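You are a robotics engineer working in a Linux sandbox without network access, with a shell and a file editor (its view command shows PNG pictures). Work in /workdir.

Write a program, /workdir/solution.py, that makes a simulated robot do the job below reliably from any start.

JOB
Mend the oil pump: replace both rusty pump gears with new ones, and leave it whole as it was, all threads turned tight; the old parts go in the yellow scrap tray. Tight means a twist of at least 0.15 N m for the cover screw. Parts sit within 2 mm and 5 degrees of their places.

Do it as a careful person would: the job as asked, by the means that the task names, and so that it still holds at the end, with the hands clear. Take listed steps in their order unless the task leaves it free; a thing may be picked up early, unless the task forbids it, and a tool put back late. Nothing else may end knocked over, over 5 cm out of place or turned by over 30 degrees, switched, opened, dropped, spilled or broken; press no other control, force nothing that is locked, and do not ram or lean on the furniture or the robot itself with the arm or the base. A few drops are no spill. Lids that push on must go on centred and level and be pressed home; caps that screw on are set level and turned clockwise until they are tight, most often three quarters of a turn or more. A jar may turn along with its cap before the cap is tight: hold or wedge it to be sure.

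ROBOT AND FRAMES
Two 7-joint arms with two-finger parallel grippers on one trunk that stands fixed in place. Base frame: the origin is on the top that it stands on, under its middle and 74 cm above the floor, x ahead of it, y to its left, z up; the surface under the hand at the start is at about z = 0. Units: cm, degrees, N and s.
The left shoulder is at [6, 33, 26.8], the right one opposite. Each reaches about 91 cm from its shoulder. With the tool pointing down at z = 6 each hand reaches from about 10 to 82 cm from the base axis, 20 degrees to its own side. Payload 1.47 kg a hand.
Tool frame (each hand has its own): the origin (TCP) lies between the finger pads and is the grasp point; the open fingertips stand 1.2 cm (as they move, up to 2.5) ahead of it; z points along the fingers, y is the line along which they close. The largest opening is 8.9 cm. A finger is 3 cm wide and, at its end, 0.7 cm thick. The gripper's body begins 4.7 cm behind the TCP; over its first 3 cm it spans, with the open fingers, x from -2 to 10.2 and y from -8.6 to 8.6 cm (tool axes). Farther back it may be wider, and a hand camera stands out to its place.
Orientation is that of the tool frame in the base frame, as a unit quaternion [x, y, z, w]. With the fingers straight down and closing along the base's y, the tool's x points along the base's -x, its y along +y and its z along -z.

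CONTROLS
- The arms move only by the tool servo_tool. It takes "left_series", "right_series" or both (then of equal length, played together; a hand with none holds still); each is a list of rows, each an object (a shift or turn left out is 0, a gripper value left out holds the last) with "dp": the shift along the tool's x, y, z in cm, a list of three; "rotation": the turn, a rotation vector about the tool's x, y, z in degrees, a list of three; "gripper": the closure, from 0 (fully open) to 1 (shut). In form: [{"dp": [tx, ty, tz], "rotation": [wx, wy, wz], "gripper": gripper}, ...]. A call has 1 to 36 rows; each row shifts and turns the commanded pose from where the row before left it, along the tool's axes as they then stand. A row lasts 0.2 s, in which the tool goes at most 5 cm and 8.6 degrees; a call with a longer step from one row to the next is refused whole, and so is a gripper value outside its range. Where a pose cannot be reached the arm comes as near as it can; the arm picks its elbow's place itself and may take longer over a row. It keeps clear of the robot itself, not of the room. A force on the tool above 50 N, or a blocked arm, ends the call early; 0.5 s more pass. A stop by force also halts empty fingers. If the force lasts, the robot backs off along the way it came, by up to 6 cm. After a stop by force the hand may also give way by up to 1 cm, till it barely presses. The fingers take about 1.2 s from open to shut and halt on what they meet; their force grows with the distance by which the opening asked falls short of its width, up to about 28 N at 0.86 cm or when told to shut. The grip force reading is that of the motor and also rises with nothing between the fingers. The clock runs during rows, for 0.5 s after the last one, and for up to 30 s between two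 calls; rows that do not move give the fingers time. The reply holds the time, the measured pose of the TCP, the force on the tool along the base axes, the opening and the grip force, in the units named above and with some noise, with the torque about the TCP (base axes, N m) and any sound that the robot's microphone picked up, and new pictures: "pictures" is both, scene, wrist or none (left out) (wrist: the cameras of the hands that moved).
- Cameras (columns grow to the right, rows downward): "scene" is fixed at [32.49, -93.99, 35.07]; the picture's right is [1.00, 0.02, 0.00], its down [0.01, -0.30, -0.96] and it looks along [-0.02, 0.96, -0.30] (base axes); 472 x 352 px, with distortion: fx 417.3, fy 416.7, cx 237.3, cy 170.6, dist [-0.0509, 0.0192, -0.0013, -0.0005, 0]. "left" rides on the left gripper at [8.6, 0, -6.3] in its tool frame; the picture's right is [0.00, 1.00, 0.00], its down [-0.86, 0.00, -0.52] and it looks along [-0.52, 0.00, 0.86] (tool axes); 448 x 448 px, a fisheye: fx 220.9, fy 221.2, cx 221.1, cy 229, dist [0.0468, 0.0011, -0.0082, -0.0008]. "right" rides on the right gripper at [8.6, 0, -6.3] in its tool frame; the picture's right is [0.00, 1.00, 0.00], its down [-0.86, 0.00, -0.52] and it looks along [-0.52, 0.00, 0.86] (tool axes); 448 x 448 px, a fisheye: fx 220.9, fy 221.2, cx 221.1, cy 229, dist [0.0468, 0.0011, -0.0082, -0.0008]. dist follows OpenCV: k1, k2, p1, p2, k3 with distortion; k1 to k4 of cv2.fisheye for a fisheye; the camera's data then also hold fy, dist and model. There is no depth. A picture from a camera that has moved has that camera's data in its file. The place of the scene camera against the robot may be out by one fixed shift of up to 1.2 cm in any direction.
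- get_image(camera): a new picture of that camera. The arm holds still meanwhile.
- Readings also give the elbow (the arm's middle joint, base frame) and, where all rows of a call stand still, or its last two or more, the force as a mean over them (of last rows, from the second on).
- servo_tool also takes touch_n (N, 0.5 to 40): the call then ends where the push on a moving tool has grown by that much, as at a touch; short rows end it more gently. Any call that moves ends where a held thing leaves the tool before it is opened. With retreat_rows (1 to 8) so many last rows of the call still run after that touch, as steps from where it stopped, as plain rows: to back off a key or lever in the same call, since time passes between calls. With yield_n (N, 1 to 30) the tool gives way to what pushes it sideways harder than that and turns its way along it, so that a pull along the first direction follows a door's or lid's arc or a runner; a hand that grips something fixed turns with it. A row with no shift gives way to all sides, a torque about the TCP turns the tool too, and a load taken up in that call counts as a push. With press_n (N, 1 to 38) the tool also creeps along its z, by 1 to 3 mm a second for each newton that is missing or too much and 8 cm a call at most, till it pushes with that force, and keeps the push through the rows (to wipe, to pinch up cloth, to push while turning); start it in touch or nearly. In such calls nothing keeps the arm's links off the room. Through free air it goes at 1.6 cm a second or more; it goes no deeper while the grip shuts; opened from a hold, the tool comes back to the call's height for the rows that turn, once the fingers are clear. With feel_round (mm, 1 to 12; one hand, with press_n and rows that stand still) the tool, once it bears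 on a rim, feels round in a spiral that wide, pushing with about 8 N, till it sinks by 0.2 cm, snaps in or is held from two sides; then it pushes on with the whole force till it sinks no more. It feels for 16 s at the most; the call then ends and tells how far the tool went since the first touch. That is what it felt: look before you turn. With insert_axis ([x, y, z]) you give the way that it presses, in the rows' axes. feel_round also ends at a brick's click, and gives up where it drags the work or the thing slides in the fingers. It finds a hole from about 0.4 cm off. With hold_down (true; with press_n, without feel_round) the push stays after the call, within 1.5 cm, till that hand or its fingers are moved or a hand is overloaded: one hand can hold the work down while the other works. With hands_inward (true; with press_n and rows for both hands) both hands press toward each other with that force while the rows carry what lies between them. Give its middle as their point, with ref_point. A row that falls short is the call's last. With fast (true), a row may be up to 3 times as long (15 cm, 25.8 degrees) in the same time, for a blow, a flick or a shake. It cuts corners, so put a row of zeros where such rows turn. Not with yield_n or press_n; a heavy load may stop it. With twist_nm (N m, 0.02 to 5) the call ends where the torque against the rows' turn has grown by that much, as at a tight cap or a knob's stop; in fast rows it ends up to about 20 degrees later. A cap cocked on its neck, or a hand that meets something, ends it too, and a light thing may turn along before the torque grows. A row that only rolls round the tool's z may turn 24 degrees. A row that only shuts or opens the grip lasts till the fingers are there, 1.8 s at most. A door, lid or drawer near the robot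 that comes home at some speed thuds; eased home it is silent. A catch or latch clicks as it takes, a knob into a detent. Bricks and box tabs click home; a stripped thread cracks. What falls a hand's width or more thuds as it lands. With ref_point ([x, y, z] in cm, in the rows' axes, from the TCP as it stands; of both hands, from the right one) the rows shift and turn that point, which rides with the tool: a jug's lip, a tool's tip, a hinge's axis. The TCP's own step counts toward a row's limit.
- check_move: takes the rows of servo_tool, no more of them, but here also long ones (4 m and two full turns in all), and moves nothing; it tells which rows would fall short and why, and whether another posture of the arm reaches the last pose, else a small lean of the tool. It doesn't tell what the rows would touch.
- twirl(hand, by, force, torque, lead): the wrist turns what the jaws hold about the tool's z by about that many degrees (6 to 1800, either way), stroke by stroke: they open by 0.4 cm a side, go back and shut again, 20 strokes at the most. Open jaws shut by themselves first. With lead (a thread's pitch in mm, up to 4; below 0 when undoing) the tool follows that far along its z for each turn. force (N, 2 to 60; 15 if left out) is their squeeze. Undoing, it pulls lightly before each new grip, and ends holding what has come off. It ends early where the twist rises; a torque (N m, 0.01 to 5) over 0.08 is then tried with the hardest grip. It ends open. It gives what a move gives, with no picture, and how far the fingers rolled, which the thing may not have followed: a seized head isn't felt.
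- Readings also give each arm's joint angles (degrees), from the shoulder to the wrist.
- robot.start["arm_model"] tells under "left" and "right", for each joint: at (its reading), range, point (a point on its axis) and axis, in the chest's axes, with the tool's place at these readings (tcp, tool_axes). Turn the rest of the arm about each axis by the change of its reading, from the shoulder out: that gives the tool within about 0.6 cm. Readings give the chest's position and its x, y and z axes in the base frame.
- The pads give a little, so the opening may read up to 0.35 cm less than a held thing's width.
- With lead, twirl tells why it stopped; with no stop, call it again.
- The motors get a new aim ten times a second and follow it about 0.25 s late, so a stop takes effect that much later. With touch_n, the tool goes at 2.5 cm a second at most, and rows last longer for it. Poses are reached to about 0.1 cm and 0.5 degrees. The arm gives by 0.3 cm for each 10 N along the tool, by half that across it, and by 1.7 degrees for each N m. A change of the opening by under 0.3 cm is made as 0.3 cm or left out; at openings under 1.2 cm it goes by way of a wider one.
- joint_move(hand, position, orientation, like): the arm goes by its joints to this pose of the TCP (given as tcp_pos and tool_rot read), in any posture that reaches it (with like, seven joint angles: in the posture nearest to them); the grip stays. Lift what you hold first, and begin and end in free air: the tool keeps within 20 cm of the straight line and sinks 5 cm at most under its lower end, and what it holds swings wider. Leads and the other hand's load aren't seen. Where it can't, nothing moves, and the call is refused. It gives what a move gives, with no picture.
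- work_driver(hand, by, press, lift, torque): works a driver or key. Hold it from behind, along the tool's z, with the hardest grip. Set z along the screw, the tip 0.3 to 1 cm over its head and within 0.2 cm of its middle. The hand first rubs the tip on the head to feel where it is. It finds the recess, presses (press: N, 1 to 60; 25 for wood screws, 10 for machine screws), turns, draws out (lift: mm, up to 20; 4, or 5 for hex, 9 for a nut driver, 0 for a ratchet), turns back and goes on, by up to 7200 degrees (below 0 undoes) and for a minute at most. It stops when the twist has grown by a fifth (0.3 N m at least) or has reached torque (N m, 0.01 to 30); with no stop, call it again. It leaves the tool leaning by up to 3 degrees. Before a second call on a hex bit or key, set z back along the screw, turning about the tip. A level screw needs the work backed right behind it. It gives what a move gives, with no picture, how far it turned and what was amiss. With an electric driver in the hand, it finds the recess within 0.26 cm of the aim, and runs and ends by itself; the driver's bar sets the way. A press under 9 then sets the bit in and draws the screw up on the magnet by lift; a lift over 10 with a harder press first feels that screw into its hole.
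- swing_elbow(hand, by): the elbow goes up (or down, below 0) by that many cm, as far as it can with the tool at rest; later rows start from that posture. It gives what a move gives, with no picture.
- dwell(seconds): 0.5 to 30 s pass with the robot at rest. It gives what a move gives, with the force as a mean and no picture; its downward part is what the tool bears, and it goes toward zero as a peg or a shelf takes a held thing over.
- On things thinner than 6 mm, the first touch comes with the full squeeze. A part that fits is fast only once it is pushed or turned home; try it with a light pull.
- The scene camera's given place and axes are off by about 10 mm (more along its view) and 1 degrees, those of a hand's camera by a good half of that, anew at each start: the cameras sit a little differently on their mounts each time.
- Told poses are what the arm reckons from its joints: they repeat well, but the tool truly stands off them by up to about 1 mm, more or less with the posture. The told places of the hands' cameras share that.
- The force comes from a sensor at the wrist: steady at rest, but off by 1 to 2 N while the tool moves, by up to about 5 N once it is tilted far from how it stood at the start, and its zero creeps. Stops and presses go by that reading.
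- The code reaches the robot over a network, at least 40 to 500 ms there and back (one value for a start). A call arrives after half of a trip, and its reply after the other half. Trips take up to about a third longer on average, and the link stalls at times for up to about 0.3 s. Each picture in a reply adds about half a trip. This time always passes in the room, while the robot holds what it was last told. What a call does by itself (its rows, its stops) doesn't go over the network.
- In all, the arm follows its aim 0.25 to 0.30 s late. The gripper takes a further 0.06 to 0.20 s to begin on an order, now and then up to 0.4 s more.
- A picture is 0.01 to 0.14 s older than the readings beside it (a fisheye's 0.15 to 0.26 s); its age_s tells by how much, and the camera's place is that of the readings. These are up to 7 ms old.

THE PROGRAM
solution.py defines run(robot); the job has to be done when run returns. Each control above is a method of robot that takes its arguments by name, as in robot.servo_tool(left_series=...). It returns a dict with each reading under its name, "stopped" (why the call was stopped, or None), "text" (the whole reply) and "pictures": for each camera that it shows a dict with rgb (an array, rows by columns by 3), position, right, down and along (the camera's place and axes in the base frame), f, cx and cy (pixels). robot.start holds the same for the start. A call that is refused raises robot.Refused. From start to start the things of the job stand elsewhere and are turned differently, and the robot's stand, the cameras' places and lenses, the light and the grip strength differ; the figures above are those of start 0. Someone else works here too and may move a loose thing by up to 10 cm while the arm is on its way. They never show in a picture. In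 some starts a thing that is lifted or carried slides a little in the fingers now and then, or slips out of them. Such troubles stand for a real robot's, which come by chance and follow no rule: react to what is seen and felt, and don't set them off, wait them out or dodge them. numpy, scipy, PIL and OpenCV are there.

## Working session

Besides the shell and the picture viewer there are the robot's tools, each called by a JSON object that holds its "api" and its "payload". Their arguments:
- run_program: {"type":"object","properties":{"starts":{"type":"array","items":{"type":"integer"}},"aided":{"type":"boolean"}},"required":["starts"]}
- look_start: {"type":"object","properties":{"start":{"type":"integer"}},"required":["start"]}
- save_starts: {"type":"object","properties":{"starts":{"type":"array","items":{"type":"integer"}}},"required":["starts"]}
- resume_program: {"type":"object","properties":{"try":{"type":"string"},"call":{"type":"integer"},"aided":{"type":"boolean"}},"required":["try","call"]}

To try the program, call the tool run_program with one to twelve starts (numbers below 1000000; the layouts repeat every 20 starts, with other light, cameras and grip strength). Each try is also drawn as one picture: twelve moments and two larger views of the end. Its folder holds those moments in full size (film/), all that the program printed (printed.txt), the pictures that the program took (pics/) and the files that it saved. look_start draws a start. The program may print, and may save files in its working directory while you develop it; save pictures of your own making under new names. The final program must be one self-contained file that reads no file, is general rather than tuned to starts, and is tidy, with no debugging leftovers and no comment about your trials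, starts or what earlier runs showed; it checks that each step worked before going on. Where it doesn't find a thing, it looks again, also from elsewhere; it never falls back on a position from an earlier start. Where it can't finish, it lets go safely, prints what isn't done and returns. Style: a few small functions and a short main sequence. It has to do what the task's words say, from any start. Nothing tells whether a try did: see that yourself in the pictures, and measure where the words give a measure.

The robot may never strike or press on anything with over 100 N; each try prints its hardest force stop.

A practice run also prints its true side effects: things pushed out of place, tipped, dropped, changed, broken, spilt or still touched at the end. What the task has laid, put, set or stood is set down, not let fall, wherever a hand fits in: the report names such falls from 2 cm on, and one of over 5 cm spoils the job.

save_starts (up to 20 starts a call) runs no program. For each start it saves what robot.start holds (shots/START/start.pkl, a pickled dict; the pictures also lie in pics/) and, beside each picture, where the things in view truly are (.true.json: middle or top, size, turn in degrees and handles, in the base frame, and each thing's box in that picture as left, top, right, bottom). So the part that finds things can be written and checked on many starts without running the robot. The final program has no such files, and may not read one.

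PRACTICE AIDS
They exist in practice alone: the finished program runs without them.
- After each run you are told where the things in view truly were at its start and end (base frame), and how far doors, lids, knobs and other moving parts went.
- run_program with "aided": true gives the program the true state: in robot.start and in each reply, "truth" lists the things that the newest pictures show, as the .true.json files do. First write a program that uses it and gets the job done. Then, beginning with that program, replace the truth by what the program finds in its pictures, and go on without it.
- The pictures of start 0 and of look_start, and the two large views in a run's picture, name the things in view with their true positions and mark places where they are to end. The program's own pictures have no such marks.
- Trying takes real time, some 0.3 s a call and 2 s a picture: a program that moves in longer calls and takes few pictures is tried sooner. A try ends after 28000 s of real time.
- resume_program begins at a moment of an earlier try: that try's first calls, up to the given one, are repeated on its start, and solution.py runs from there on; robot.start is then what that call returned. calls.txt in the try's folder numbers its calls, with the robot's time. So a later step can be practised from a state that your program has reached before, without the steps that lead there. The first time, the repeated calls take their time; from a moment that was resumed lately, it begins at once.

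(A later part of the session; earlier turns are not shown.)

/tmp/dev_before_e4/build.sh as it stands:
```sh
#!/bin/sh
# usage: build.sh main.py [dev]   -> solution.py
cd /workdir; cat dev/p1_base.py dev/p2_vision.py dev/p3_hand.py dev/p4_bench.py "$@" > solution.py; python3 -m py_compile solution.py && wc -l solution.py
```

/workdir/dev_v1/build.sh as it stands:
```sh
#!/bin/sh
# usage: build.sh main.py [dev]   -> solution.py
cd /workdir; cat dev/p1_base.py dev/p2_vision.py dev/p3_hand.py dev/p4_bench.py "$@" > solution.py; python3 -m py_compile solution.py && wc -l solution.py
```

```bash
cd /workdir && cat dev/p5_job.py
```

```text
# ---------------------------------------------------------------- handling
# A way to hold a part: the grip's width and its play, the opening to come with, how far the part reaches below
# its top face, whether the fingertips rest on that face (it then hangs level), and how unsure its height is.

Hold = namedtuple('Hold', 'width play opening below rests doubt')
BY_STUB = Hold(1.2, .3, 2.3, 3.7, True, .4)
BY_STUB_ASLANT = Hold(1.2, .3, 3.2, 3.7, False, .4)
BY_TEETH = Hold(4.1, 2.5, 7.2, 3.5, False, 1.2)
BY_RIDGE = Hold(2.1, .5, 3.6, 1.4, True, 1.5)
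BY_SIDES = Hold(6.8, 1., 8.87, 9., False, .5)
BY_OUTLINE = Hold(4.8, 3.3, 8.87, 5., False, 1.5)
BY_HEAD = Hold(HEAD_WIDTH, .3, 2.6, SCREW_REACH, True, .4)
BY_SCREW_SIDES = Hold(HEAD_WIDTH, .6, 2., 1.5, False, .6)
BY_SCREW_ANYHOW = Hold(1.7, 1.1, 3.4, 1.5, False, .6)
BY_HANDLE = Hold(1.8, .3, 3.6, 10.6, False, .4)
BY_ONE_ARM = Hold(2., .9, 3.8, 9.6, False, 2.2)
BY_SHAFT = Hold(.6, .25, 2.6, 9.6, False, 1.2)
BY_BOTH_ENDS = Hold(7.5, .5, 8.87, 9.7, False, .4)
PLACES = [np.array([x, y]) for x in (15., 38.) for y in (-57., -34., -11., 11., 34., 57.)]


def grasp(bench, hold, goal):
    """Shut the fingers on a part, and tell how much higher than expected they came to rest."""
    hand = bench.hand
    hand.travel(goal._replace(z=max(HOVER, goal.z + 3)), opening=hold.opening)
    early = hand.lower(goal.z, slow=hold.doubt + .1, beyond=(hold.doubt + .1) * hold.rests)
    if abs(early) > hold.doubt or abs(hand.grip(0) - hold.width) > hold.play:
        hand.grip(hold.opening)
        bench.misses.append(goal)
        raise Miss('the fingers did not get hold of a part')
    return early


def take(bench, hold, part, goal):
    hand = bench.go_for(part.xy)
    top = raised(part.xy, part.z + grasp(bench, hold, goal) * hold.rests)
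    point = hand.axes.inv().apply(top - hand.read('tcp_pos')) * [1, 0, 1]
    hand.load = Load(hold, point, part.turn - hand.here.heading)
    if not hand.pull():
        hand.lower(goal.z)
        hand.let_go()
        raise Trouble('a part did not come free')


def snatch(bench, hold, lump, headings=CIRCLE):
    """Take a part whose pose is only roughly known, with the fingers as low and as upright as there is room."""
    options = [(aim(lump.xy, tips, (x, 0, TIP), heading, tilt), 3 * (tips + abs(x)) + abs(tilt) / 12)
               for tips in np.arange(max(lump.z - hold.doubt - .3, .3), lump.z + hold.width / 2 - .7, .4)
               for heading in headings for tilt in (0, -20, 20) for x in (0, -1.1, 1.1)]
    goals, costs = zip(*options)
    take(bench, hold, lump, bench.choose_grip(goals, hold, costs))


def bring(bench, xy, z, turns, tilt):
    """Carry the load over a place, in the handiest of these turns; tell the goal that would put it there."""
    hand = bench.hand
    goals = [aim(xy, z, hand.load.point, turn - hand.load.turn, tilt) for turn in turns]
    goal = bench.choose(goals, min(hand.read('width') + 1.1, 8.87))
    bench.carry(goal)
    return goal


def set_down(bench, xy, z, turns=CIRCLE, tilt=0., doubt=1.5):
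    """Lower the load till it stands, let go, and tell how it stands."""
    hand = bench.hand
    goal = bring(bench, xy, z, turns, tilt)
    if hand.lower(goal.z, slow=doubt, beyond=1.) > doubt + .3:
        raise Trouble('something is in the way')
    part = Part(xy, z, goal.heading + hand.load.turn)
    hand.let_go()
    hand.rise()
    if bench.stray:
        bench.spots, bench.stray = [xy, *bench.spots], False
    return part


def seat(bench, xy, z, turns, tilt=0.):
    """Lower the load into its place and let go. It may have slid down in the fingers by a centimetre."""
    hand = bench.hand
    for _ in range(3):
        goal = bring(bench, xy, z, turns, tilt)
        if hand.lower(goal.z, slow=3.) > .25:
            hand.feel()
        if hand.here.z < goal.z + 1.1:
            return hand.let_go()
        hand.pull()
    raise Trouble('a part would not go into its place')


def press_home(hand, top):
    """Press on a part's face with the open fingers, and check that it has gone right down."""
    if hand.lower(top + TIP) > .2:
        hand.servo([{}] * 8, press_n=10)
    early = hand.here.z - top - TIP
    hand.rise()
    if early > .4:
        raise Trouble('a part stands proud of its place')


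# ---------------------------------------------------------------- finding things again

def refind(bench, model, pose, z):
    """A large thing's pose now; it may have been moved."""
    for reach in (12, 3):
        rough = locate([bench.look_at(pose.xy, z)], model, pose.xy, reach, .3, pose.turn + HALF_CIRCLE)
        shift, pose = apart(rough.xy, pose.xy), rough
        if shift < 2.5:
            break
    if pose.score < .35:
        raise Trouble('a thing was not found where it had been')
    return pose


def search(bench, finder, places):
    """Look round one place after another, till the finder makes something out."""
    for xy in places:
        for _ in range(3):
            bench.use(xy, bench.pump.xy)
            views = bench.look_round(xy, 22 if finder is make_out_key else 16)
            part = finder(views, xy) if len(views) > 2 else None
            if not part or apart(part.xy, xy) < 7:
                break
            xy = part.xy
        if part:
            bench.use(part.xy, bench.pump.xy)
            return part
    return None


def outward_from(xy):
    return [xy, *sorted(PLACES, key=lambda place: apart(place, xy))]


def find(bench, finder, name):
    """Search the bench for a thing, beginning where a hand last had it."""
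    part = search(bench, finder, outward_from(bench.carrier.trail))
    if not part:
        raise Lost(f'{name} was found nowhere')
    return part


def floor_map(bench, cells, margin):
    """What a loose thing would lie on. The leaflet shows parts too, and where grips keep failing there is none."""
    in_vain = sum(apart(cells, goal.xy) < 2.5 for goal in bench.misses) > 3
    return bench.relief(cells, .2) + 99 * (in_vain | (bench.relief(cells, margin, bench.leaflet) > 0))


def lump_finder(bench, cue, bulk=3.2):
    """Rust in the tray is no find, and steel on steel can't be made out."""
    def finder(views, xy):
        cells = grid(xy, 14, .4)
        floor = floor_map(bench, cells, 2.5)
        hidden = ~np.isin(floor, (0, PLATE_TOP, BOARD_TOP)) if cue is grey else floor == TRAY_TOP
        return carve(views, cue, cells, floor + 99 * hidden, bulk)

    return finder


def cover_finder(bench):
    aside = [(COVER_THICK, 0), (COVER_THICK + 1.2, 0), (COVER_THICK + BOARD_TOP, 0), (COVER_THICK + RIDGE_HIGH, 180)]
    return lambda views, xy: (make_out_cover(views, xy, aside) or lump_finder(bench, grey, 6.4)(views, xy)
                              or make_out_cover(views, xy, [(COVER_TOP, 0), (COVER_TOP + STUB, 0)]))


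def screw_finder(bench):
    return lambda views, xy: make_out_screw(views, xy, floor_map(bench, grid(xy, 14, .2), 0.))


# ---------------------------------------------------------------- the cover and its screws

def cover_grip(bench, cover, shift=0.):
    """Where the hand grips the cover's ridge, or its sides if it lies face down."""
    hold, point, tilt = (BY_SIDES, (0, 0, .4), -25) if cover.lean else (BY_RIDGE, (0, 0, TIP), 0)
    xy = placed((0, shift), cover)
    return bench.choose_grip([aim(xy, cover.z, point, cover.turn + side, tilt) for side in (-90, 90)], hold)


def turn_over(bench, cover, spot):
    """Stand the cover on its end so that it leans towards the hand, and draw the hand out from under it."""
    take(bench, BY_SIDES, cover, cover_grip(bench, cover))
    hand = bench.hand
    headings = bearing(spot - hand.base) + np.array([-110, -90, -70, 70, 90, 110])
    goal = bring(bench, spot, 5., headings + hand.load.turn, 80)
    hand.lower(goal.z, slow=1.5, beyond=1.)
    hand.grip(BY_SIDES.opening)
    hand.move(aim(hand.here.xy, hand.here.z, (0, 0, 10), goal.heading, goal.tilt))
    hand.rise(18)


def find_cover(bench):
    """Find the cover. One that lies face down is turned over, one that is propped up is laid on a clear spot."""
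    if bench.cover:
        bench.go_for(bench.cover.xy)
    bench.cover = None
    for attempt in range(6):
        cover = find(bench, cover_finder(bench), 'the cover')
        if cover.lean == 0:
            bench.cover = cover
            return
        spot = bench.clear_spot()
        with suppress(Miss, OutOfReach):
            if cover.lean and attempt % 3 < 2:
                turn_over(bench, cover, spot)
            else:
                snatch(bench, BY_OUTLINE, cover, cover.turn + 60 * attempt + np.r_[75:106:15, 255:286:15])
                set_down(bench, spot, COVER_THICK, doubt=7)
        free_hand(bench)
    raise Trouble('the cover would not lie flat')


def take_cover(bench):
    """Take the cover by its ridge; further along it, if a finger comes down on something."""
    cover, bench.cover = bench.cover, None
    bench.go_for(cover.xy)
    for shift in (0, 1.5, -1.5):
        with suppress(Miss):
            return take(bench, BY_RIDGE, cover, cover_grip(bench, cover, shift))
    raise Trouble('the fingers did not get hold of the cover')


def spin_screw(bench, index, sense):
    """Turn a screw right out or in with the fingertips, which slip on a head that has come down."""
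    hand = bench.use(bench.pump.xy)
    xy = placed(SCREWS[index], hand.pump)
    hand.travel(Goal(xy, HOVER, bearing(xy - hand.base) + 140 * sense), opening=1.9)
    if hand.lower(COVER_TOP + TIP + .2, slow=1.4, beyond=0) > .4:
        raise Miss('the fingers did not get round a screw')
    for _ in range(6):
        if abs(hand.grip(0) - HEAD_WIDTH) > .3:
            raise Miss('there is no screw between the fingers')
        hand.servo(hand.roll(280 * sense, PITCH))
        hand.servo([{'gripper': closure(1.9)}] + hand.roll(-280 * sense, PITCH))


def move_cover(bench):
    """Put the cover on a clear spot, with its screws undone but still in their holes."""
    cover = bench.cover
    hand = bench.use(cover.xy, bench.pump.xy)
    spot = bench.clear_spot(8.5)
    if cover.z == COVER_TOP and apart(cover.xy, bench.pump.xy) < .5:
        for index in (0, 1):
            with suppress(Miss):
                spin_screw(bench, index, -1)
        bench.cover = Part(hand.pump.xy, COVER_TOP, hand.pump.turn)
    take_cover(bench)
    bench.cover = set_down(bench, spot, COVER_THICK, doubt=1.5 if cover.z == COVER_TOP else 4)


def lift_cover(bench):
    if not bench.cover:
        find_cover(bench)
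    if bench.cover.z >= COVER_TOP:
        move_cover(bench)


def fit_cover(bench):
    find_cover(bench)
    if bench.cover.z > COVER_THICK or bench.hand.slack(bench.pump.xy) < 0:
        move_cover(bench)
        find_cover(bench)
    take_cover(bench)
    pump = bench.hand.pump
    seat(bench, pump.xy, COVER_TOP, [pump.turn])
    bench.cover = Part(pump.xy, COVER_TOP, pump.turn)
    press_home(bench.hand, COVER_TOP)


def head_grip(bench, xy, turns):
    """Where the hand grips a screw on the table by its head, so aslant that the shank stands out of the fingers."""
    goals = [aim(xy, 0, (-1.5, 0, TIP), turn + 180, 60) for turn in turns]
    return bench.choose([goal for goal in goals if abs(bench.hand.swing(goal)) > 45], BY_HEAD.opening, .05)


def lay_screw(bench, screw):
    """Move a screw to a clear spot, and turn it so that the hand gets at its head."""
    spot, lying = bench.clear_spot(), screw.lean == 77
    try:
        snatch(bench, BY_SCREW_SIDES, screw, screw.turn + np.array([0, 180]) if lying else CIRCLE)
    except OutOfReach:
        snatch(bench, BY_SCREW_ANYHOW, screw._replace(xy=placed((-.6 * lying, 0), screw)))
    turn = head_grip(bench, spot, CIRCLE).heading + 180
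    set_down(bench, spot, HEAD_MIDDLE[77], [turn] if lying else CIRCLE, 0 if lying else 60, doubt=2.5)


def take_screw(bench):
    for _ in range(5):
        screw = find(bench, screw_finder(bench), 'a screw')
        if screw.z == HEAD_MIDDLE[77] and bench.hand.slack(bench.pump.xy) > 0:
            with suppress(OutOfReach):
                return take(bench, BY_HEAD, screw, head_grip(bench, placed((-.1, 0), screw), [screw.turn]))
        lay_screw(bench, screw)
    raise Trouble('a screw would not lie right')


def insert_screw(bench, index):
    """Tap round with a loose screw till its tip sinks into its hole in the cover, and let go."""
    take_screw(bench)
    hand = bench.hand
    hole, turns = placed(SCREWS[index], hand.pump), CIRCLE
    for shift in np.concatenate([[(0, 0)], .15 * unit(CIRCLE[::4]), .3 * unit(CIRCLE[::2])]):
        goal = bring(bench, hole + shift, COVER_TOP + SCREW_REACH - .6, turns, 60 - 77)
        if hand.lower(goal.z, slow=1.2, beyond=0) < .25:
            hand.let_go()
            return hand.rise()
        turns = [goal.heading + hand.load.turn]
    raise Trouble('a screw would not go into its hole')


def run_in_screw(bench, index):
    for _ in range(3):
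        with suppress(Miss):
            return spin_screw(bench, index, 1)
        insert_screw(bench, index)
    raise Trouble('a screw is not in its hole')


# ---------------------------------------------------------------- the key

def find_key_hole(bench):
    bench.board = refind(bench, BOARD, bench.board, 24)
    views = bench.look_twice(bench.board.xy, 17, 7)
    return best_of(locate(views, HOLE, bench.board.xy + 4.2 * unit(turn), .9, .05, [turn])
                   for turn in bench.board.turn + np.arange(0, 360, 90))


def end_grips(key):
    """The ways to grip both ends of the key's handle, each with the angle from the fingers' line to the shaft."""
    return [(aim(key.xy, key.z, (x, 0, 1.15), key.turn + side, tilt), lean - tilt)
            for side, lean in ((0, key.lean), (180, -key.lean))
            for tilt in (-20, -10, 0, 20, 40, 55) for x in (-1, 0, 1)]


def take_by_ends(bench, key, grips):
    goal = bench.choose_grip([goal for goal, _ in grips], BY_BOTH_ENDS)
    take(bench, BY_BOTH_ENDS, key, goal)
    return next(angle for option, angle in grips if option is goal)


def take_key_anyhow(bench, key):
    """Take the key by its ends, else by what else the fingers get at; tell the tilt at which to put it down."""
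    with suppress(Trouble):
        grips = [grip for grip in end_grips(key) if 25 < grip[1] < 126 or -100 < grip[1] < -62]
        angle = take_by_ends(bench, key, grips)
        return np.clip(np.sign(angle) * 90 - angle, -20, 55)
    down, out = unit(key.lean)
    arms = [(BY_ONE_ARM, key._replace(xy=key.xy + 2.3 * unit(key.turn + side)), 90) for side in (-90, 90)]
    shaft = [(BY_SHAFT, key._replace(xy=key.xy + d * out * unit(key.turn), z=key.z - d * down), 0) for d in (3, 6, 8.5)]
    for hold, lump, across in arms + shaft if key.lean < 126 else shaft[2:]:
        with suppress(Trouble):
            snatch(bench, hold, lump, key.turn + across + np.array([0, 180]))
            return 0.
    raise Trouble('the key could not be taken up')


def lay_key(bench, key):
    """Put the key down on a clear spot, flat if it can, with its shaft across the arm."""
    spot = bench.clear_spot()
    tilt = take_key_anyhow(bench, key)
    turn = bearing(spot - bench.hand.base) + 90
    set_down(bench, spot - 3 * unit(turn), HANDLE_RADIUS, turn + np.array([0, -20, 20]), tilt, doubt=10)


def stand_key(bench, key):
    """Stand a key that lies flat in its hole."""
    bench.use(key.xy, bench.board.xy)
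    bench.home = find_key_hole(bench)
    middle = key.xy + 4.4 * unit(key.turn)
    pose = locate(bench.look_twice(middle), LYING_KEY, middle, .8, .05, key.turn + np.arange(-6, 7, 1.5), .8)
    key = Part(pose.xy - 4.4 * unit(pose.turn), HANDLE_RADIUS, pose.turn, 90)
    angle = take_by_ends(bench, key, [grip for grip in end_grips(key) if -81 < grip[1] < 40])
    seat(bench, bench.home.xy, KEY_TOP - HANDLE_RADIUS, CIRCLE, -angle)
    bench.hand.rise(18)


def find_key(bench):
    """Find a key that has fallen, and get it to stand in its hole again."""
    cramped = False
    for _ in range(6):
        key = find(bench, make_out_key, 'the key')
        if abs(key.z + HANDLE_RADIUS - KEY_TOP) < .6:
            return Pose(key.xy, key.turn)
        if cramped or abs(key.lean - 90) > 6 or key.z > 1.4:
            lay_key(bench, key)
            cramped = False
            continue
        try:
            stand_key(bench, key)
            return bench.home
        except Trouble:
            cramped = True
            free_hand(bench)
    raise Trouble('the key would not stand up')


def hold_key(bench):
    """Take the key out of its hole. It may lean a little there, so its tip is taken to lie at the hole."""
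    if bench.hand.load:
        return
    rough, bench.key = bench.key or find_key(bench), None
    bench.use(rough.xy, bench.pump.xy)
    bench.go_for(rough.xy)
    rough = refind(bench, KEY, rough, 26)
    key = locate(bench.look_twice(rough.xy, 20, 7), KEY, rough.xy, 1, .05, rough.turn + np.arange(-8, 9, 2), 1.)
    goals = [aim(key.xy, KEY_TOP, (0, 0, .4), key.turn + side) for side in (-90, 90)]
    if not bench.home or apart(bench.home.xy, key.xy) > 1:
        bench.home = key
    take(bench, BY_HANDLE, Part(bench.home.xy, KEY_TOP, key.turn), bench.choose(goals, BY_HANDLE.opening))


def drive(hand):
    """Work the key on the head that it touches, and tell whether the screw has come tight."""
    hand.move(hand.here._replace(z=hand.here.z + .8))
    hand.readings = hand.robot.work_driver(hand=hand.side, by=2200, press=10, lift=5, torque=.35)
    hand.track(afresh=True)
    if 'twist' in str(hand.readings['stopped']):
        return True
    tight = hand.servo([{'rotation': [0, 0, 2]}] * 20, twist_nm=.2)
    hand.servo(hand.roll(-3))
    return tight


def tighten_screw(bench, index):
    """Turn a screw tight with the key. Where its tip misses the recess, it is set on a little to each side."""
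    hold_key(bench)
    hand = bench.hand
    xy = placed(SCREWS[index], hand.pump)
    turns = bearing(xy - hand.base) + hand.load.turn + np.array([40, 60, 80])
    for shift in [(0, 0), (.3, 0), (-.3, 0), (0, .3), (0, -.3), (.6, 0), (-.6, 0), (0, 0)]:
        load, hand.load = hand.load, hand.load._replace(point=hand.load.point + (*shift, 0))
        hand.lower(bring(bench, xy, COVER_TOP + HEAD_HIGH + BY_HANDLE.below, turns, 0).z, slow=1.)
        tight = drive(hand)
        hand.pull()
        if tight:
            return
        hand.load = load
    raise Trouble('the key did not get a screw tight')


def return_key(bench):
    hold_key(bench)
    try:
        seat(bench, bench.home.xy, KEY_TOP, [bench.home.turn])
    except OutOfReach:
        seat(bench, bench.home.xy, KEY_TOP, [bench.home.turn + 180])
    bench.key = refind(bench, KEY, bench.home, 24)


# ---------------------------------------------------------------- the gears

def stub_grip(gear, heading, tilt=0.):
    """Where the hand grips the upper stub, with the fingers' lowest edge just at the gear's face."""
    slant = np.radians(tilt + gear.lean * np.cos(np.radians(heading - gear.turn)))
    sin, cos = abs(np.sin(slant)), np.cos(slant)
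    along, gap = 1.5 - 2.1 * sin, .2 * bool(gear.lean or tilt)
    point = np.sign(slant) * (along * cos - 1.5 - gap * sin), 0, TIP + along * sin + gap * cos
    return aim(gear.xy, gear.z, point, heading, tilt)


def over_stub(bench, gear):
    return bench.choose([stub_grip(gear, heading) for heading in CIRCLE])


def seated_gear(bench, index, cue):
    """The gear of this colour that sits on a shaft's place in the pump, if there is one."""
    hand = bench.use(bench.pump.xy, bench.tray.xy) if cue is ruddy else bench.use(bench.pump.xy)
    xy = placed(SHAFTS[index], hand.pump)
    pose = locate(bench.look_twice(xy), gear_model(HOUSING_TOP, cue), xy, .6, .05, TEETH, .5)
    return Part(xy, HOUSING_TOP, pose.turn) if pose.score > .35 and apart(pose.xy, xy) < .3 else None


def count_scrap(bench):
    """How many gears the tray holds, going by how much of its floor is covered."""
    bench.use(bench.tray.xy, bench.pump.xy)
    bench.tray = refind(bench, TRAY, bench.tray, 24)
    cells = grid(bench.tray.xy, 11, .1)
    inside = beside(cells, np.array([(*bench.tray.xy, *TRAY_BLOCK[2:], bench.tray.turn)]))[..., 0] < -.6
    shown, _ = bench.look_at(bench.tray.xy, 24).sample(yellow, raised(cells, TRAY_TOP))
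    return round(np.sum(shown[inside] < .5) * .01 / GEAR_AREA)


def scrap_gear(bench, index):
    if count_scrap(bench) > index:
        return
    gear = seated_gear(bench, index, ruddy)
    if gear:
        take(bench, BY_STUB, gear, over_stub(bench, gear))
    else:
        snatch(bench, BY_TEETH, find(bench, lump_finder(bench, rust), 'an old gear'))
    set_down(bench, placed(2 * np.array(SHAFTS[index]), bench.tray), TRAY_FLOOR + GEAR_TOP - 1.1 * (not gear))
    if count_scrap(bench) <= index:
        raise Trouble('an old gear is not in the tray')


def gear_at(middle, lean, turn):
    up = GEAR_THICK / 2 * unit(90 - lean)
    return Part(middle + up[0] * unit(turn), GEAR_MIDDLE[lean] + up[1], turn, lean)


def inspect(bench, xy):
    """The gear that stands or lies on the table near this place, if there is one."""
    bench.use(xy, bench.pump.xy)
    views = bench.look_twice(xy)
    rough = locate(views, gear_model(GEAR_TOP), xy, 3, .15, TEETH, .6)
    pose = locate(views, gear_model(GEAR_TOP), rough.xy, .4, .05, TEETH, .5)
    if pose.score > .65:
        return gear_at(pose.xy, 0, pose.turn)
    views += bench.look_round(xy)
    fits = [(locate(views, toppled_model(lean, spin), xy, 3, .15, np.arange(0, turns, 8.), .7), lean)
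            for lean, turns in ((46, 368), (90, 188)) for spin in (0, 12, 24)]
    pose, lean = max(fits, key=lambda fit: fit[0].score)
    return gear_at(pose.xy, lean, pose.turn) if pose.score > .3 else None


def clear_out(bench, lump):
    """Move a gear that lies anyhow to a free spot, and point it away from the arm."""
    snatch(bench, BY_TEETH, lump)
    spot = bench.free_spot()
    turns = bearing(spot - bench.hand.base) + np.arange(-45, 46, 15) if lump.lean else CIRCLE
    set_down(bench, spot, GEAR_MIDDLE[46], turns, doubt=2.5)


def feel_on_housing(bench):
    """Let the fingers try for a gear on the pump, where it can't be made out; tell whether they got one."""
    for y in (1.75, -1.75, 3.8, -3.8):
        with suppress(Miss):
            clear_out(bench, Part(placed((0, y), bench.use(bench.pump.xy).pump), 6., 0))
            return True
    return False


def fetch_stray(bench):
    """The new gear that has got away, if it lies in the open; else it is moved to a free spot."""
    places, finder = outward_from(bench.carrier.trail), lump_finder(bench, grey)
    lump = search(bench, finder, places[:1])
    if not lump and not feel_on_housing(bench):
        lump = search(bench, finder, places[1:])
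    gear = lump and not bench.relief([lump.xy[None]], 3.2).any() and inspect(bench, lump.xy)
    if lump and not gear:
        clear_out(bench, lump)
    return gear


def find_gear(bench):
    for attempt in range(3):
        gear = bench.stray and fetch_stray(bench)
        while not gear and bench.spots:
            with suppress(Trouble):
                gear = inspect(bench, bench.spots.pop(0))
        if gear:
            bench.stray = True
            bench.go_for(gear.xy)
            return gear
        bench.survey(26. + 6 * attempt)
        bench.stray = attempt == 1
    raise Lost('no new gear was found')


def shift_gear(bench, gear):
    """Take a toppled or awkwardly placed gear to a clear spot, raising it by half a right angle at most."""
    spot = bench.clear_spot()
    if gear.lean == 90:
        ends = [gear, gear._replace(xy=gear.xy - GEAR_THICK * unit(gear.turn), turn=gear.turn + 180)]
        options = [(end, stub_grip(end, end.turn, tilt), tilt + 44) for end in ends for tilt in (0, -10)]
    elif gear.lean:
        options = [(gear, stub_grip(gear, gear.turn + 180, tilt), tilt - 46) for tilt in (46, 30)]
        options += [(gear, stub_grip(gear, gear.turn, tilt), tilt + 46) for tilt in (0, -10)]
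    else:
        outward = bearing(gear.xy - bench.hand.base)
        options = [(gear, stub_grip(gear, outward + swing, -12), -12) for swing in (0, -30, 30)]
    try:
        goal = bench.choose([goal for _, goal, _ in options], BY_STUB_ASLANT.opening, .3)
    except Trouble:
        middle = gear.xy - np.sin(np.radians(gear.lean)) * GEAR_THICK / 2 * unit(gear.turn)
        return clear_out(bench, gear._replace(xy=middle, z=GEAR_MIDDLE[gear.lean]))
    gear, _, tilt = next(option for option in options if option[1] is goal)
    take(bench, BY_STUB_ASLANT, gear, goal)
    set_down(bench, spot, gear_at(spot, 46 * (gear.lean > 46), 0).z, tilt=tilt)


def insert_gear(bench, index):
    for _ in range(6):
        gear, hand = find_gear(bench), bench.hand
        if not gear.lean and min(hand.slack(gear.xy), hand.slack(bench.pump.xy)) > 0:
            with suppress(Trouble):
                goal = over_stub(bench, gear)
                break
        shift_gear(bench, gear)
    else:
        raise Trouble('a new gear would not stand up')
    take(bench, BY_STUB, gear, goal)
    turns = hand.pump.turn + PHASES[index] + np.arange(0, 360, TOOTH)
    seat(bench, placed(SHAFTS[index], hand.pump), HOUSING_TOP, turns)
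    press_home(hand, HOUSING_TOP)


def fit_gear(bench, index):
    """Put a new gear in, with its teeth where the old one's were."""
    for _ in range(5):
        gear = seated_gear(bench, index, steel)
        if not gear:
            insert_gear(bench, index)
            continue
        bench.stray, error = False, wrap(gear.turn - bench.pump.turn - PHASES[index], TOOTH)
        if abs(error) < 2.5:
            return
        grasp(bench, BY_STUB, over_stub(bench, gear))
        bench.hand.servo(bench.hand.roll(error))
        bench.hand.let_go()
    raise Trouble('a new gear does not sit right')


# ---------------------------------------------------------------- the job

def find_parts(bench):
    for x in (26., 20., 32., 23., 29.):
        bench.pump = None
        with suppress(Trouble):
            bench.survey(x)
            if bench.pump and bench.tray and bench.board:
                pump = bench.use(bench.pump.xy).pump
                bench.cover = Part(pump.xy, COVER_TOP, pump.turn)
                bench.key = bench.key or Pose(bench.board.xy)
                return
    raise Lost('the pump, the tray or the board was not seen')


def free_hand(bench):
    """After a mishap: put down what the hand still holds, and draw it back."""
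    hand = bench.hand
    if hand.load and hand.load.hold is BY_HANDLE:
        with suppress(Trouble):
            return_key(bench)
    if hand.load:
        set_down(bench, bench.free_spot(), 1., tilt=max(hand.here.tilt, -20), doubt=12)
    hand.let_go()
    hand.rise()


def stand_clear(bench):
    free_hand(bench)
    bench.hand.park()


def persist(bench, step, *arguments):
    """Carry out a step, trying again after mishaps, and tell whether it is done."""
    bench.misses = []
    for attempt in range(12):
        try:
            if attempt:
                free_hand(bench)
            step(bench, *arguments)
            return True
        except Exception as trouble:
            print(f'{step.__name__}: {trouble}')
            if isinstance(trouble, Lost):
                break
    return False


STEPS = [('finding the parts', find_parts),
         ('taking the cover off', lift_cover),
         ('scrapping the left gear', scrap_gear, 0),
         ('scrapping the right gear', scrap_gear, 1),
         ('fitting the new left gear', fit_gear, 0),
         ('fitting the new right gear', fit_gear, 1),
         ('putting the cover on', fit_cover),
         ('running the far screw in', run_in_screw, 0),
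         ('running the near screw in', run_in_screw, 1),
         ('tightening the far screw', tighten_screw, 0),
         ('tightening the near screw', tighten_screw, 1),
         ('putting the key back', return_key)]


def run(robot):
    bench = Bench(robot)
    for number, (_, *step) in enumerate(STEPS):
        if not persist(bench, *step):
            print('Not done:', ', '.join(name for name, *_ in STEPS[number:]))
            break
    persist(bench, stand_clear)
```

```bash
cd /workdir && python3 dev/verify.py 042 && dev/build.sh dev/p5_job.py && grep -n "truth\|open(" solution.py; awk 'length>120' solution.py | wc -l; cp solution.py dev/final_v2.py
```

```text
1494 solution.py
0
```

View /tmp/m.png

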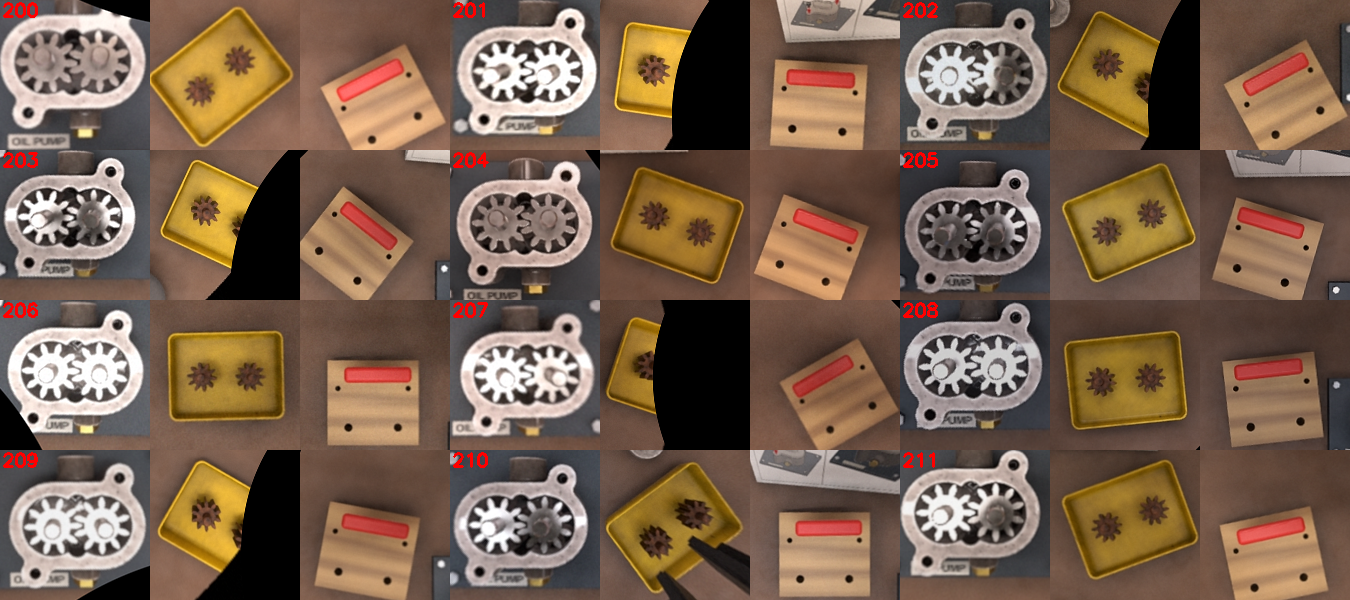

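{"api": "run_program", "payload": {"starts": [212,213,214,215,216,217,218,219,220,221,222,223]}}

```text
start 212: the program ran to its end; ended at 721 s after 353 calls; force stops 0; side effects: none; picture: runs/043_start212/film.png
truly, at the start (base frame, cm): new pump gear middle [19.5, 3.5, 2.6], turned -90.0 degrees; new pump gear middle [37.2, -16.0, 2.6], turned -163.0 degrees; pump cover middle [27.2, -12.0, 6.1], turned -90.0 degrees; cover screw middle [23.7, -8.9, 5.4], turned -90.0 degrees; cover screw middle [30.7, -15.1, 5.4], turned -90.0 degrees; yellow scrap tray top [23.5, -45.4, 0.4], turned -88.0 degrees; red hex key middle [43.6, 12.3, 5.7], turned -76.0 degrees; leaflet middle [60.7, -9.8, 13.3], turned -90.0 degrees; gear board middle [39.5, 11.2, 1.6], turned -76.0 degrees; yellow scrap tray middle [23.5, -45.4, 1.5], turned -88.0 degrees
truly, at the end (base frame, cm): new pump gear middle [27.2, -13.8, 3.7], turned -107.0 degrees; new pump gear middle [27.2, -10.2, 3.7], turned -126.0 degrees; pump cover middle [27.2, -12.1, 6.1], turned -90.0 degrees; cover screw middle [23.7, -8.9, 5.4], turned 121.0 degrees; cover screw middle [30.7, -15.1, 5.4], turned 126.0 degrees; rusty pump gear middle [23.4, -42.1, 3.0], turned -164.0 degrees; rusty pump gear middle [23.6, -49.0, 3.0], turned -162.0 degrees; yellow scrap tray top [23.5, -45.4, 0.4], turned -88.0 degrees; gudgeon pin middle [27.7, -102.0, 3.8], turned -90.0 degrees; pin board middle [30.5, -102.0, 2.4], turned -90.0 degrees; connecting rod middle [36.0, -113.0, 8.0], turned -90.0 degrees

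start 213: the program ran to its end; ended at 811 s after 386 calls; force stops 0; side effects: none; picture: runs/043_start213/film.png
truly, at the start (base frame, cm): new pump gear middle [14.8, 9.6, 2.6], turned -54.0 degrees; new pump gear middle [29.2, -1.3, 2.6], turned -64.0 degrees; pump cover middle [27.2, 8.0, 6.1], turned -90.0 degrees; cover screw middle [23.7, 11.1, 5.4], turned -90.0 degrees; cover screw middle [30.7, 4.9, 5.4], turned -90.0 degrees; yellow scrap tray top [20.2, -16.7, 0.4], turned -69.0 degrees; red hex key middle [35.5, 26.0, 5.7], turned -106.0 degrees; leaflet middle [54.2, 16.1, 13.3], turned -88.0 degrees; gear board middle [31.5, 27.1, 1.6], turned -106.0 degrees; yellow scrap tray middle [20.2, -16.7, 1.5], turned -69.0 degrees
truly, at the end (base frame, cm): pump cover middle [27.2, 8.0, 6.1], turned -89.0 degrees; cover screw middle [23.7, 11.1, 5.4], turned 111.0 degrees; cover screw middle [30.7, 4.9, 5.4], turned 103.0 degrees; rusty pump gear middle [19.0, -13.4, 3.0], turned -94.0 degrees; rusty pump gear middle [21.4, -20.0, 3.0], turned -86.0 degrees; yellow scrap tray top [20.2, -16.7, 0.4], turned -69.0 degrees; connecting rod middle [36.0, -93.0, 8.0], turned -90.0 degrees; gudgeon pin middle [27.7, -82.0, 3.8], turned -90.0 degrees; new piston middle [24.0, -95.5, 2.4], turned -66.0 degrees; rod rack middle [36.0, -93.0, 5.1], turned -90.0 degrees; pin board middle [30.5, -82.0, 2.4], turned -90.0 degrees

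start 214: the program ran to its end; ended at 820 s after 374 calls; force stops 0; side effects: none; picture: runs/043_start214/film.png
truly, at the start (base frame, cm): new pump gear middle [22.3, 6.0, 2.6], turned 175.0 degrees; new pump gear middle [38.6, -24.2, 2.6], turned -146.0 degrees; pump cover middle [27.2, -22.0, 6.1], turned -90.0 degrees; cover screw middle [23.7, -18.9, 5.4], turned -90.0 degrees; cover screw middle [30.7, -25.1, 5.4], turned -90.0 degrees; yellow scrap tray top [19.5, -52.2, 0.4], turned -86.0 degrees; red hex key middle [26.3, -3.0, 5.7], turned -77.0 degrees; leaflet middle [59.5, -32.5, 13.3], turned -85.0 degrees; gear board middle [22.2, -3.9, 1.6], turned -77.0 degrees; yellow scrap tray middle [19.5, -52.2, 1.5], turned -86.0 degrees
truly, at the end (base frame, cm): new pump gear middle [27.2, -20.2, 3.7], turned 125.0 degrees; new pump gear middle [27.2, -23.8, 3.7], turned -145.0 degrees; pump cover middle [27.2, -22.0, 6.1], turned -90.0 degrees; cover screw middle [23.7, -18.9, 5.4], turned 108.0 degrees; rusty pump gear middle [19.4, -48.6, 3.0], turned -168.0 degrees; rusty pump gear middle [19.8, -55.7, 3.0], turned -162.0 degrees; yellow scrap tray top [19.5, -52.2, 0.4], turned -86.0 degrees; gudgeon pin middle [27.7, -112.0, 3.8], turned -90.0 degrees

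start 215: the program ran to its end; ended at 1831 s after 791 calls; force stops 0; side effects: none; picture: runs/043_start215/film.png
truly, at the start (base frame, cm): new pump gear middle [10.8, -10.0, 2.6], turned -142.0 degrees; new pump gear middle [21.2, 18.0, 2.6], turned 161.0 degrees; pump cover middle [22.2, -17.0, 6.1], turned -90.0 degrees; cover screw middle [18.7, -13.9, 5.4], turned -90.0 degrees; cover screw middle [25.7, -20.1, 5.4], turned -90.0 degrees; yellow scrap tray top [27.9, -40.5, 0.4], turned -101.0 degrees; red hex key middle [41.2, -6.2, 5.7], turned -82.0 degrees; yellow scrap tray middle [27.9, -40.5, 1.5], turned -101.0 degrees; leaflet middle [57.5, -14.4, 13.3], turned -93.0 degrees; gear board middle [37.1, -6.7, 1.6], turned -82.0 degrees
truly, at the end (base frame, cm): new pump gear middle [28.3, 11.1, 2.6], turned 121.0 degrees; new pump gear middle [22.2, -15.2, 3.7], turned 127.0 degrees; pump cover middle [37.1, -23.4, 1.3], turned -105.0 degrees; cover screw middle [34.6, -19.5, 1.1], turned 137.0 degrees; cover screw middle [39.8, -27.3, 1.1], turned 142.0 degrees; rusty pump gear middle [26.8, -36.1, 2.6], turned 171.0 degrees; rusty pump gear middle [22.2, -18.8, 3.7], turned -70.0 degrees; yellow scrap tray top [27.9, -40.5, 0.4], turned -101.0 degrees; gudgeon pin middle [22.7, -107.0, 3.8], turned -90.0 degrees; pin board middle [25.5, -107.0, 2.4], turned -90.0 degrees; connecting rod middle [31.0, -118.0, 8.0], turned -90.0 degrees
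scrap_gear: a part slipped out of the fingers
fit_gear: a part would not go into its place
fit_gear: a part would not go into its place
fit_gear: a part would not go into its place
fit_gear: a part would not go into its place
fit_gear: a part slipped out of the fingers
fit_gear: a part would not go into its place
fit_gear: a part would not go into its place
fit_gear: a part would not go into its place
fit_gear: a part would not go into its place
fit_gear: a part would not go into its place
fit_gear: a part would not go into its place
fit_gear: a part would not go into its place
Not done: fitting the new right gear, putting the cover on, running the far screw in, running the near screw in, tightening the far screw, tightening the near screw, putting the key back

start 216: the program ran to its end; ended at 2648 s after 1732 calls; force stops 0; side effects: none; picture: runs/043_start216/film.png
truly, at the start (base frame, cm): new pump gear middle [18.6, 0.8, 2.6], turned 12.0 degrees; new pump gear middle [35.3, -7.3, 2.2], turned 154.0 degrees; pump cover middle [27.2, -17.0, 6.1], turned -90.0 degrees; cover screw middle [23.7, -13.9, 5.4], turned -90.0 degrees; cover screw middle [30.7, -20.1, 5.4], turned -90.0 degrees; yellow scrap tray top [27.6, -36.0, 0.4], turned -87.0 degrees; red hex key middle [43.4, -1.1, 5.7], turned -117.0 degrees; gear board middle [39.7, 0.8, 1.6], turned -117.0 degrees; yellow scrap tray middle [27.6, -36.0, 1.5], turned -87.0 degrees; leaflet middle [64.6, -14.5, 13.3], turned -91.0 degrees
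truly, at the end (base frame, cm): pump cover middle [27.1, -17.0, 6.1], turned -90.0 degrees; cover screw middle [52.9, -15.8, 0.5], turned 18.0 degrees; cover screw middle [30.7, -20.1, 5.4], turned -97.0 degrees; rusty pump gear middle [27.3, -32.5, 3.0], turned -124.0 degrees; rusty pump gear middle [27.8, -39.5, 3.0], turned -117.0 degrees; gudgeon pin middle [27.7, -107.0, 3.8], turned -90.0 degrees; pin board middle [30.5, -107.0, 2.4], turned -90.0 degrees
fit_cover: a part slipped out of the fingers
fit_cover: a part slipped out of the fingers
run_in_screw: a place is out of reach
run_in_screw: a place is out of reach
run_in_screw: a place is out of reach
run_in_screw: a place is out of reach
run_in_screw: the fingers did not get hold of a part
run_in_screw: the fingers did not get hold of a part
run_in_screw: the fingers did not get hold of a part
run_in_screw: the fingers did not get hold of a part
run_in_screw: the fingers did not get hold of a part
run_in_screw: the fingers did not get hold of a part
run_in_screw: the fingers did not get hold of a part
run_in_screw: the fingers did not get hold of a part
Not done: running the near screw in, tightening the far screw, tightening the near screw, putting the key back

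start 217: the program ran to its end; ended at 1042 s after 565 calls; force stops 0; side effects: none; picture: runs/043_start217/film.png
truly, at the start (base frame, cm): new pump gear middle [17.4, 18.6, 2.6], turned 122.0 degrees; new pump gear middle [20.0, 32.4, 2.6], turned -124.0 degrees; pump cover middle [27.2, 8.0, 6.1], turned -90.0 degrees; cover screw middle [23.7, 11.1, 5.4], turned -90.0 degrees; cover screw middle [30.7, 4.9, 5.4], turned -90.0 degrees; yellow scrap tray top [29.9, -22.0, 0.4], turned -69.0 degrees; red hex key middle [42.4, 27.0, 5.7], turned -85.0 degrees; gear board middle [38.2, 26.6, 1.6], turned -85.0 degrees; leaflet middle [62.0, -0.8, 13.3], turned -90.0 degrees; yellow scrap tray middle [29.9, -22.0, 1.5], turned -69.0 degrees
truly, at the end (base frame, cm): pump cover middle [27.2, 7.9, 6.1], turned -90.0 degrees; cover screw middle [23.7, 11.1, 5.4], turned 127.0 degrees; cover screw middle [30.7, 4.9, 5.4], turned 128.0 degrees; rusty pump gear middle [28.7, -18.8, 3.0], turned -121.0 degrees; rusty pump gear middle [31.1, -25.4, 3.0], turned -118.0 degrees; yellow scrap tray top [29.9, -22.0, 0.4], turned -69.0 degrees; connecting rod middle [36.0, -93.0, 8.0], turned -90.0 degrees; gudgeon pin middle [27.7, -82.0, 3.8], turned -90.0 degrees; new piston middle [24.0, -95.5, 2.4], turned -66.0 degrees; rod rack middle [36.0, -93.0, 5.1], turned -90.0 degrees; pin board middle [30.5, -82.0, 2.4], turned -90.0 degrees
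fit_gear: the fingers did not get hold of a part
fit_cover: a part slipped out of the fingers

start 218: the program ran to its end; ended at 874 s after 449 calls; force stops 0; side effects: none; picture: runs/043_start218/film.png
truly, at the start (base frame, cm): new pump gear middle [25.2, 21.7, 2.2], turned 148.0 degrees; new pump gear middle [23.3, -2.7, 2.6], turned -110.0 degrees; pump cover middle [27.2, -12.0, 6.1], turned -90.0 degrees; cover screw middle [23.7, -8.9, 5.4], turned -90.0 degrees; cover screw middle [30.7, -15.1, 5.4], turned -90.0 degrees; yellow scrap tray top [28.4, -40.0, 0.4], turned -126.0 degrees; leaflet middle [54.2, -5.5, 13.3], turned -94.0 degrees; red hex key middle [29.6, 11.3, 5.7], turned -102.0 degrees; yellow scrap tray middle [28.4, -40.0, 1.5], turned -126.0 degrees; gear board middle [25.5, 12.2, 1.6], turned -102.0 degrees
truly, at the end (base frame, cm): new pump gear middle [27.2, -13.8, 3.7], turned 74.0 degrees; new pump gear middle [27.2, -10.2, 3.7], turned -126.0 degrees; pump cover middle [27.2, -12.0, 6.1], turned -90.0 degrees; cover screw middle [30.7, -15.1, 5.4], turned 135.0 degrees; rusty pump gear middle [30.5, -37.2, 3.0], turned -153.0 degrees; rusty pump gear middle [26.4, -42.9, 3.0], turned -132.0 degrees; yellow scrap tray top [28.4, -40.0, 0.4], turned -126.0 degrees; gudgeon pin middle [27.7, -102.0, 3.8], turned -90.0 degrees; pin board middle [30.5, -102.0, 2.4], turned -90.0 degrees; connecting rod middle [36.0, -113.0, 8.0], turned -90.0 degrees

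start 219: the program ran to its end; ended at 708 s after 350 calls; force stops 0; side effects: none; picture: runs/043_start219/film.png
truly, at the start (base frame, cm): new pump gear middle [15.1, 3.4, 2.6], turned -162.0 degrees; new pump gear middle [31.3, 1.1, 2.6], turned 33.0 degrees; pump cover middle [22.2, -7.0, 6.1], turned -90.0 degrees; cover screw middle [18.7, -3.9, 5.4], turned -90.0 degrees; cover screw middle [25.7, -10.1, 5.4], turned -90.0 degrees; yellow scrap tray top [25.3, -35.1, 0.4], turned -110.0 degrees; leaflet middle [47.8, 1.2, 13.3], turned -95.0 degrees; red hex key middle [28.9, 19.0, 5.7], turned -88.0 degrees; yellow scrap tray middle [25.3, -35.1, 1.5], turned -110.0 degrees; gear board middle [24.7, 18.9, 1.6], turned -88.0 degrees
truly, at the end (base frame, cm): new pump gear middle [22.2, -8.8, 3.7], turned 180.0 degrees; new pump gear middle [22.2, -5.2, 3.7], turned 54.0 degrees; pump cover middle [22.2, -7.0, 6.1], turned -90.0 degrees; cover screw middle [18.7, -3.9, 5.4], turned 128.0 degrees; cover screw middle [25.7, -10.1, 5.4], turned 124.0 degrees; rusty pump gear middle [26.6, -31.9, 3.0], turned -154.0 degrees; rusty pump gear middle [24.0, -38.5, 3.0], turned -147.0 degrees; yellow scrap tray top [25.3, -35.1, 0.4], turned -110.0 degrees; gudgeon pin middle [22.7, -97.0, 3.8], turned -90.0 degrees; connecting rod middle [31.0, -108.0, 8.0], turned -90.0 degrees; pin board middle [25.5, -97.0, 2.4], turned -90.0 degrees; rod rack middle [31.0, -108.0, 5.1], turned -90.0 degrees; new piston middle [19.0, -110.5, 2.4], turned -66.0 degrees

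start 220: the program ran to its end; ended at 846 s after 422 calls; force stops 0; side effects: none; picture: runs/043_start220/film.png
truly, at the start (base frame, cm): new pump gear middle [19.2, 23.3, 2.6], turned 179.0 degrees; new pump gear middle [19.8, -0.7, 2.6], turned 132.0 degrees; pump cover middle [27.2, -12.0, 6.1], turned -90.0 degrees; cover screw middle [23.7, -8.9, 5.4], turned -90.0 degrees; cover screw middle [30.7, -15.1, 5.4], turned -90.0 degrees; yellow scrap tray top [28.1, -35.9, 0.4], turned -52.0 degrees; red hex key middle [24.7, 15.6, 5.7], turned -63.0 degrees; yellow scrap tray middle [28.1, -35.9, 1.5], turned -52.0 degrees; gear board middle [21.0, 13.7, 1.6], turned -63.0 degrees; leaflet middle [58.1, -21.6, 13.3], turned -71.0 degrees
truly, at the end (base frame, cm): pump cover middle [27.2, -12.0, 6.1], turned -90.0 degrees; cover screw middle [23.7, -8.9, 5.4], turned 124.0 degrees; cover screw middle [30.7, -15.1, 5.4], turned 134.0 degrees; rusty pump gear middle [26.1, -33.0, 3.0], turned -137.0 degrees; rusty pump gear middle [30.3, -38.5, 3.0], turned -132.0 degrees; yellow scrap tray top [28.1, -35.9, 0.4], turned -52.0 degrees; gudgeon pin middle [27.7, -102.0, 3.8], turned -90.0 degrees; pin board middle [30.5, -102.0, 2.4], turned -90.0 degrees; connecting rod middle [36.0, -113.0, 8.0], turned -90.0 degrees

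start 221: the program ran to its end; ended at 965 s after 432 calls; force stops 0; side effects: none; picture: runs/043_start221/film.png
truly, at the start (base frame, cm): new pump gear middle [10.4, 17.2, 2.6], turned 26.0 degrees; new pump gear middle [35.3, 12.9, 2.6], turned -86.0 degrees; pump cover middle [22.2, 13.0, 6.1], turned -90.0 degrees; cover screw middle [18.7, 16.1, 5.4], turned -90.0 degrees; cover screw middle [25.7, 9.9, 5.4], turned -90.0 degrees; yellow scrap tray top [24.5, -14.5, 0.4], turned -98.0 degrees; red hex key middle [43.1, 31.1, 5.7], turned -93.0 degrees; leaflet middle [59.3, 16.2, 13.3], turned -87.0 degrees; gear board middle [38.9, 31.3, 1.6], turned -93.0 degrees; yellow scrap tray middle [24.5, -14.5, 1.5], turned -98.0 degrees
truly, at the end (base frame, cm): pump cover middle [22.2, 13.0, 6.1], turned -90.0 degrees; cover screw middle [18.7, 16.1, 5.4], turned 111.0 degrees; cover screw middle [25.7, 9.9, 5.4], turned 106.0 degrees; rusty pump gear middle [25.1, -11.0, 3.0], turned -109.0 degrees; rusty pump gear middle [24.1, -18.0, 3.0], turned -88.0 degrees; yellow scrap tray top [24.5, -14.5, 0.4], turned -98.0 degrees; connecting rod middle [31.0, -88.0, 8.0], turned -90.0 degrees; new piston middle [19.0, -90.5, 2.4], turned -66.0 degrees; gudgeon pin middle [22.7, -77.0, 3.8], turned -90.0 degrees; rod rack middle [31.0, -88.0, 5.1], turned -90.0 degrees; pin board middle [25.5, -77.0, 2.4], turned -90.0 degrees

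start 222: the program ran to its end; ended at 2032 s after 866 calls; force stops 0; side effects: none; picture: runs/043_start222/film.png
truly, at the start (base frame, cm): new pump gear middle [18.6, 29.2, 2.6], turned -151.0 degrees; new pump gear middle [27.5, 18.7, 2.6], turned -151.0 degrees; pump cover middle [27.2, 28.0, 6.1], turned -90.0 degrees; cover screw middle [23.7, 31.1, 5.4], turned -90.0 degrees; cover screw middle [30.7, 24.9, 5.4], turned -90.0 degrees; yellow scrap tray top [20.9, -5.4, 0.4], turned -118.0 degrees; leaflet middle [50.0, 35.6, 13.3], turned -93.0 degrees; red hex key middle [25.3, 47.9, 5.7], turned -62.0 degrees; gear board middle [21.6, 46.0, 1.6], turned -62.0 degrees; yellow scrap tray middle [20.9, -5.4, 1.5], turned -118.0 degrees
truly, at the end (base frame, cm): pump cover middle [27.2, 27.9, 6.1], turned -91.0 degrees; cover screw middle [23.7, 31.1, 5.4], turned 113.0 degrees; cover screw middle [30.7, 24.9, 5.4], turned 120.0 degrees; rusty pump gear middle [22.8, -2.3, 3.0], turned -138.0 degrees; rusty pump gear middle [19.5, -8.6, 3.0], turned -132.0 degrees; yellow scrap tray top [20.9, -5.4, 0.4], turned -118.0 degrees; connecting rod middle [36.0, -73.0, 8.0], turned -90.0 degrees; new piston middle [24.0, -75.5, 2.4], turned -66.0 degrees; rod rack middle [36.0, -73.0, 5.1], turned -90.0 degrees
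return_key: a part would not go into its place
return_key: a part slipped out of the fingers
return_key: the arm fell short
return_key: the arm fell short
return_key: the arm fell short
return_key: the arm fell short
return_key: the arm fell short
return_key: the arm fell short
return_key: a part would not go into its place

start 223: the program ran to its end; ended at 793 s after 395 calls; force stops 0; side effects: none; picture: runs/043_start223/film.png
truly, at the start (base frame, cm): new pump gear middle [32.1, 8.2, 2.6], turned -170.0 degrees; new pump gear middle [12.8, 7.8, 2.6], turned -130.0 degrees; pump cover middle [22.2, 13.0, 6.1], turned -90.0 degrees; cover screw middle [18.7, 16.1, 5.4], turned -90.0 degrees; cover screw middle [25.7, 9.9, 5.4], turned -90.0 degrees; yellow scrap tray top [14.8, -14.8, 0.4], turned -115.0 degrees; leaflet middle [54.1, 5.2, 13.3], turned -94.0 degrees; red hex key middle [35.0, 33.1, 5.7], turned -128.0 degrees; gear board middle [31.7, 35.6, 1.6], turned -128.0 degrees
truly, at the end (base frame, cm): pump cover middle [22.2, 12.9, 6.1], turned -89.0 degrees; cover screw middle [18.7, 16.1, 5.4], turned 120.0 degrees; cover screw middle [25.7, 9.9, 5.4], turned 107.0 degrees; rusty pump gear middle [13.3, -17.9, 3.0], turned -72.0 degrees; connecting rod middle [31.0, -88.0, 8.0], turned -90.0 degrees; new piston middle [19.0, -90.5, 2.4], turned -66.0 degrees; gudgeon pin middle [22.7, -77.0, 3.8], turned -90.0 degrees; rod rack middle [31.0, -88.0, 5.1], turned -90.0 degrees; pin board middle [25.5, -77.0, 2.4], turned -90.0 degrees
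```

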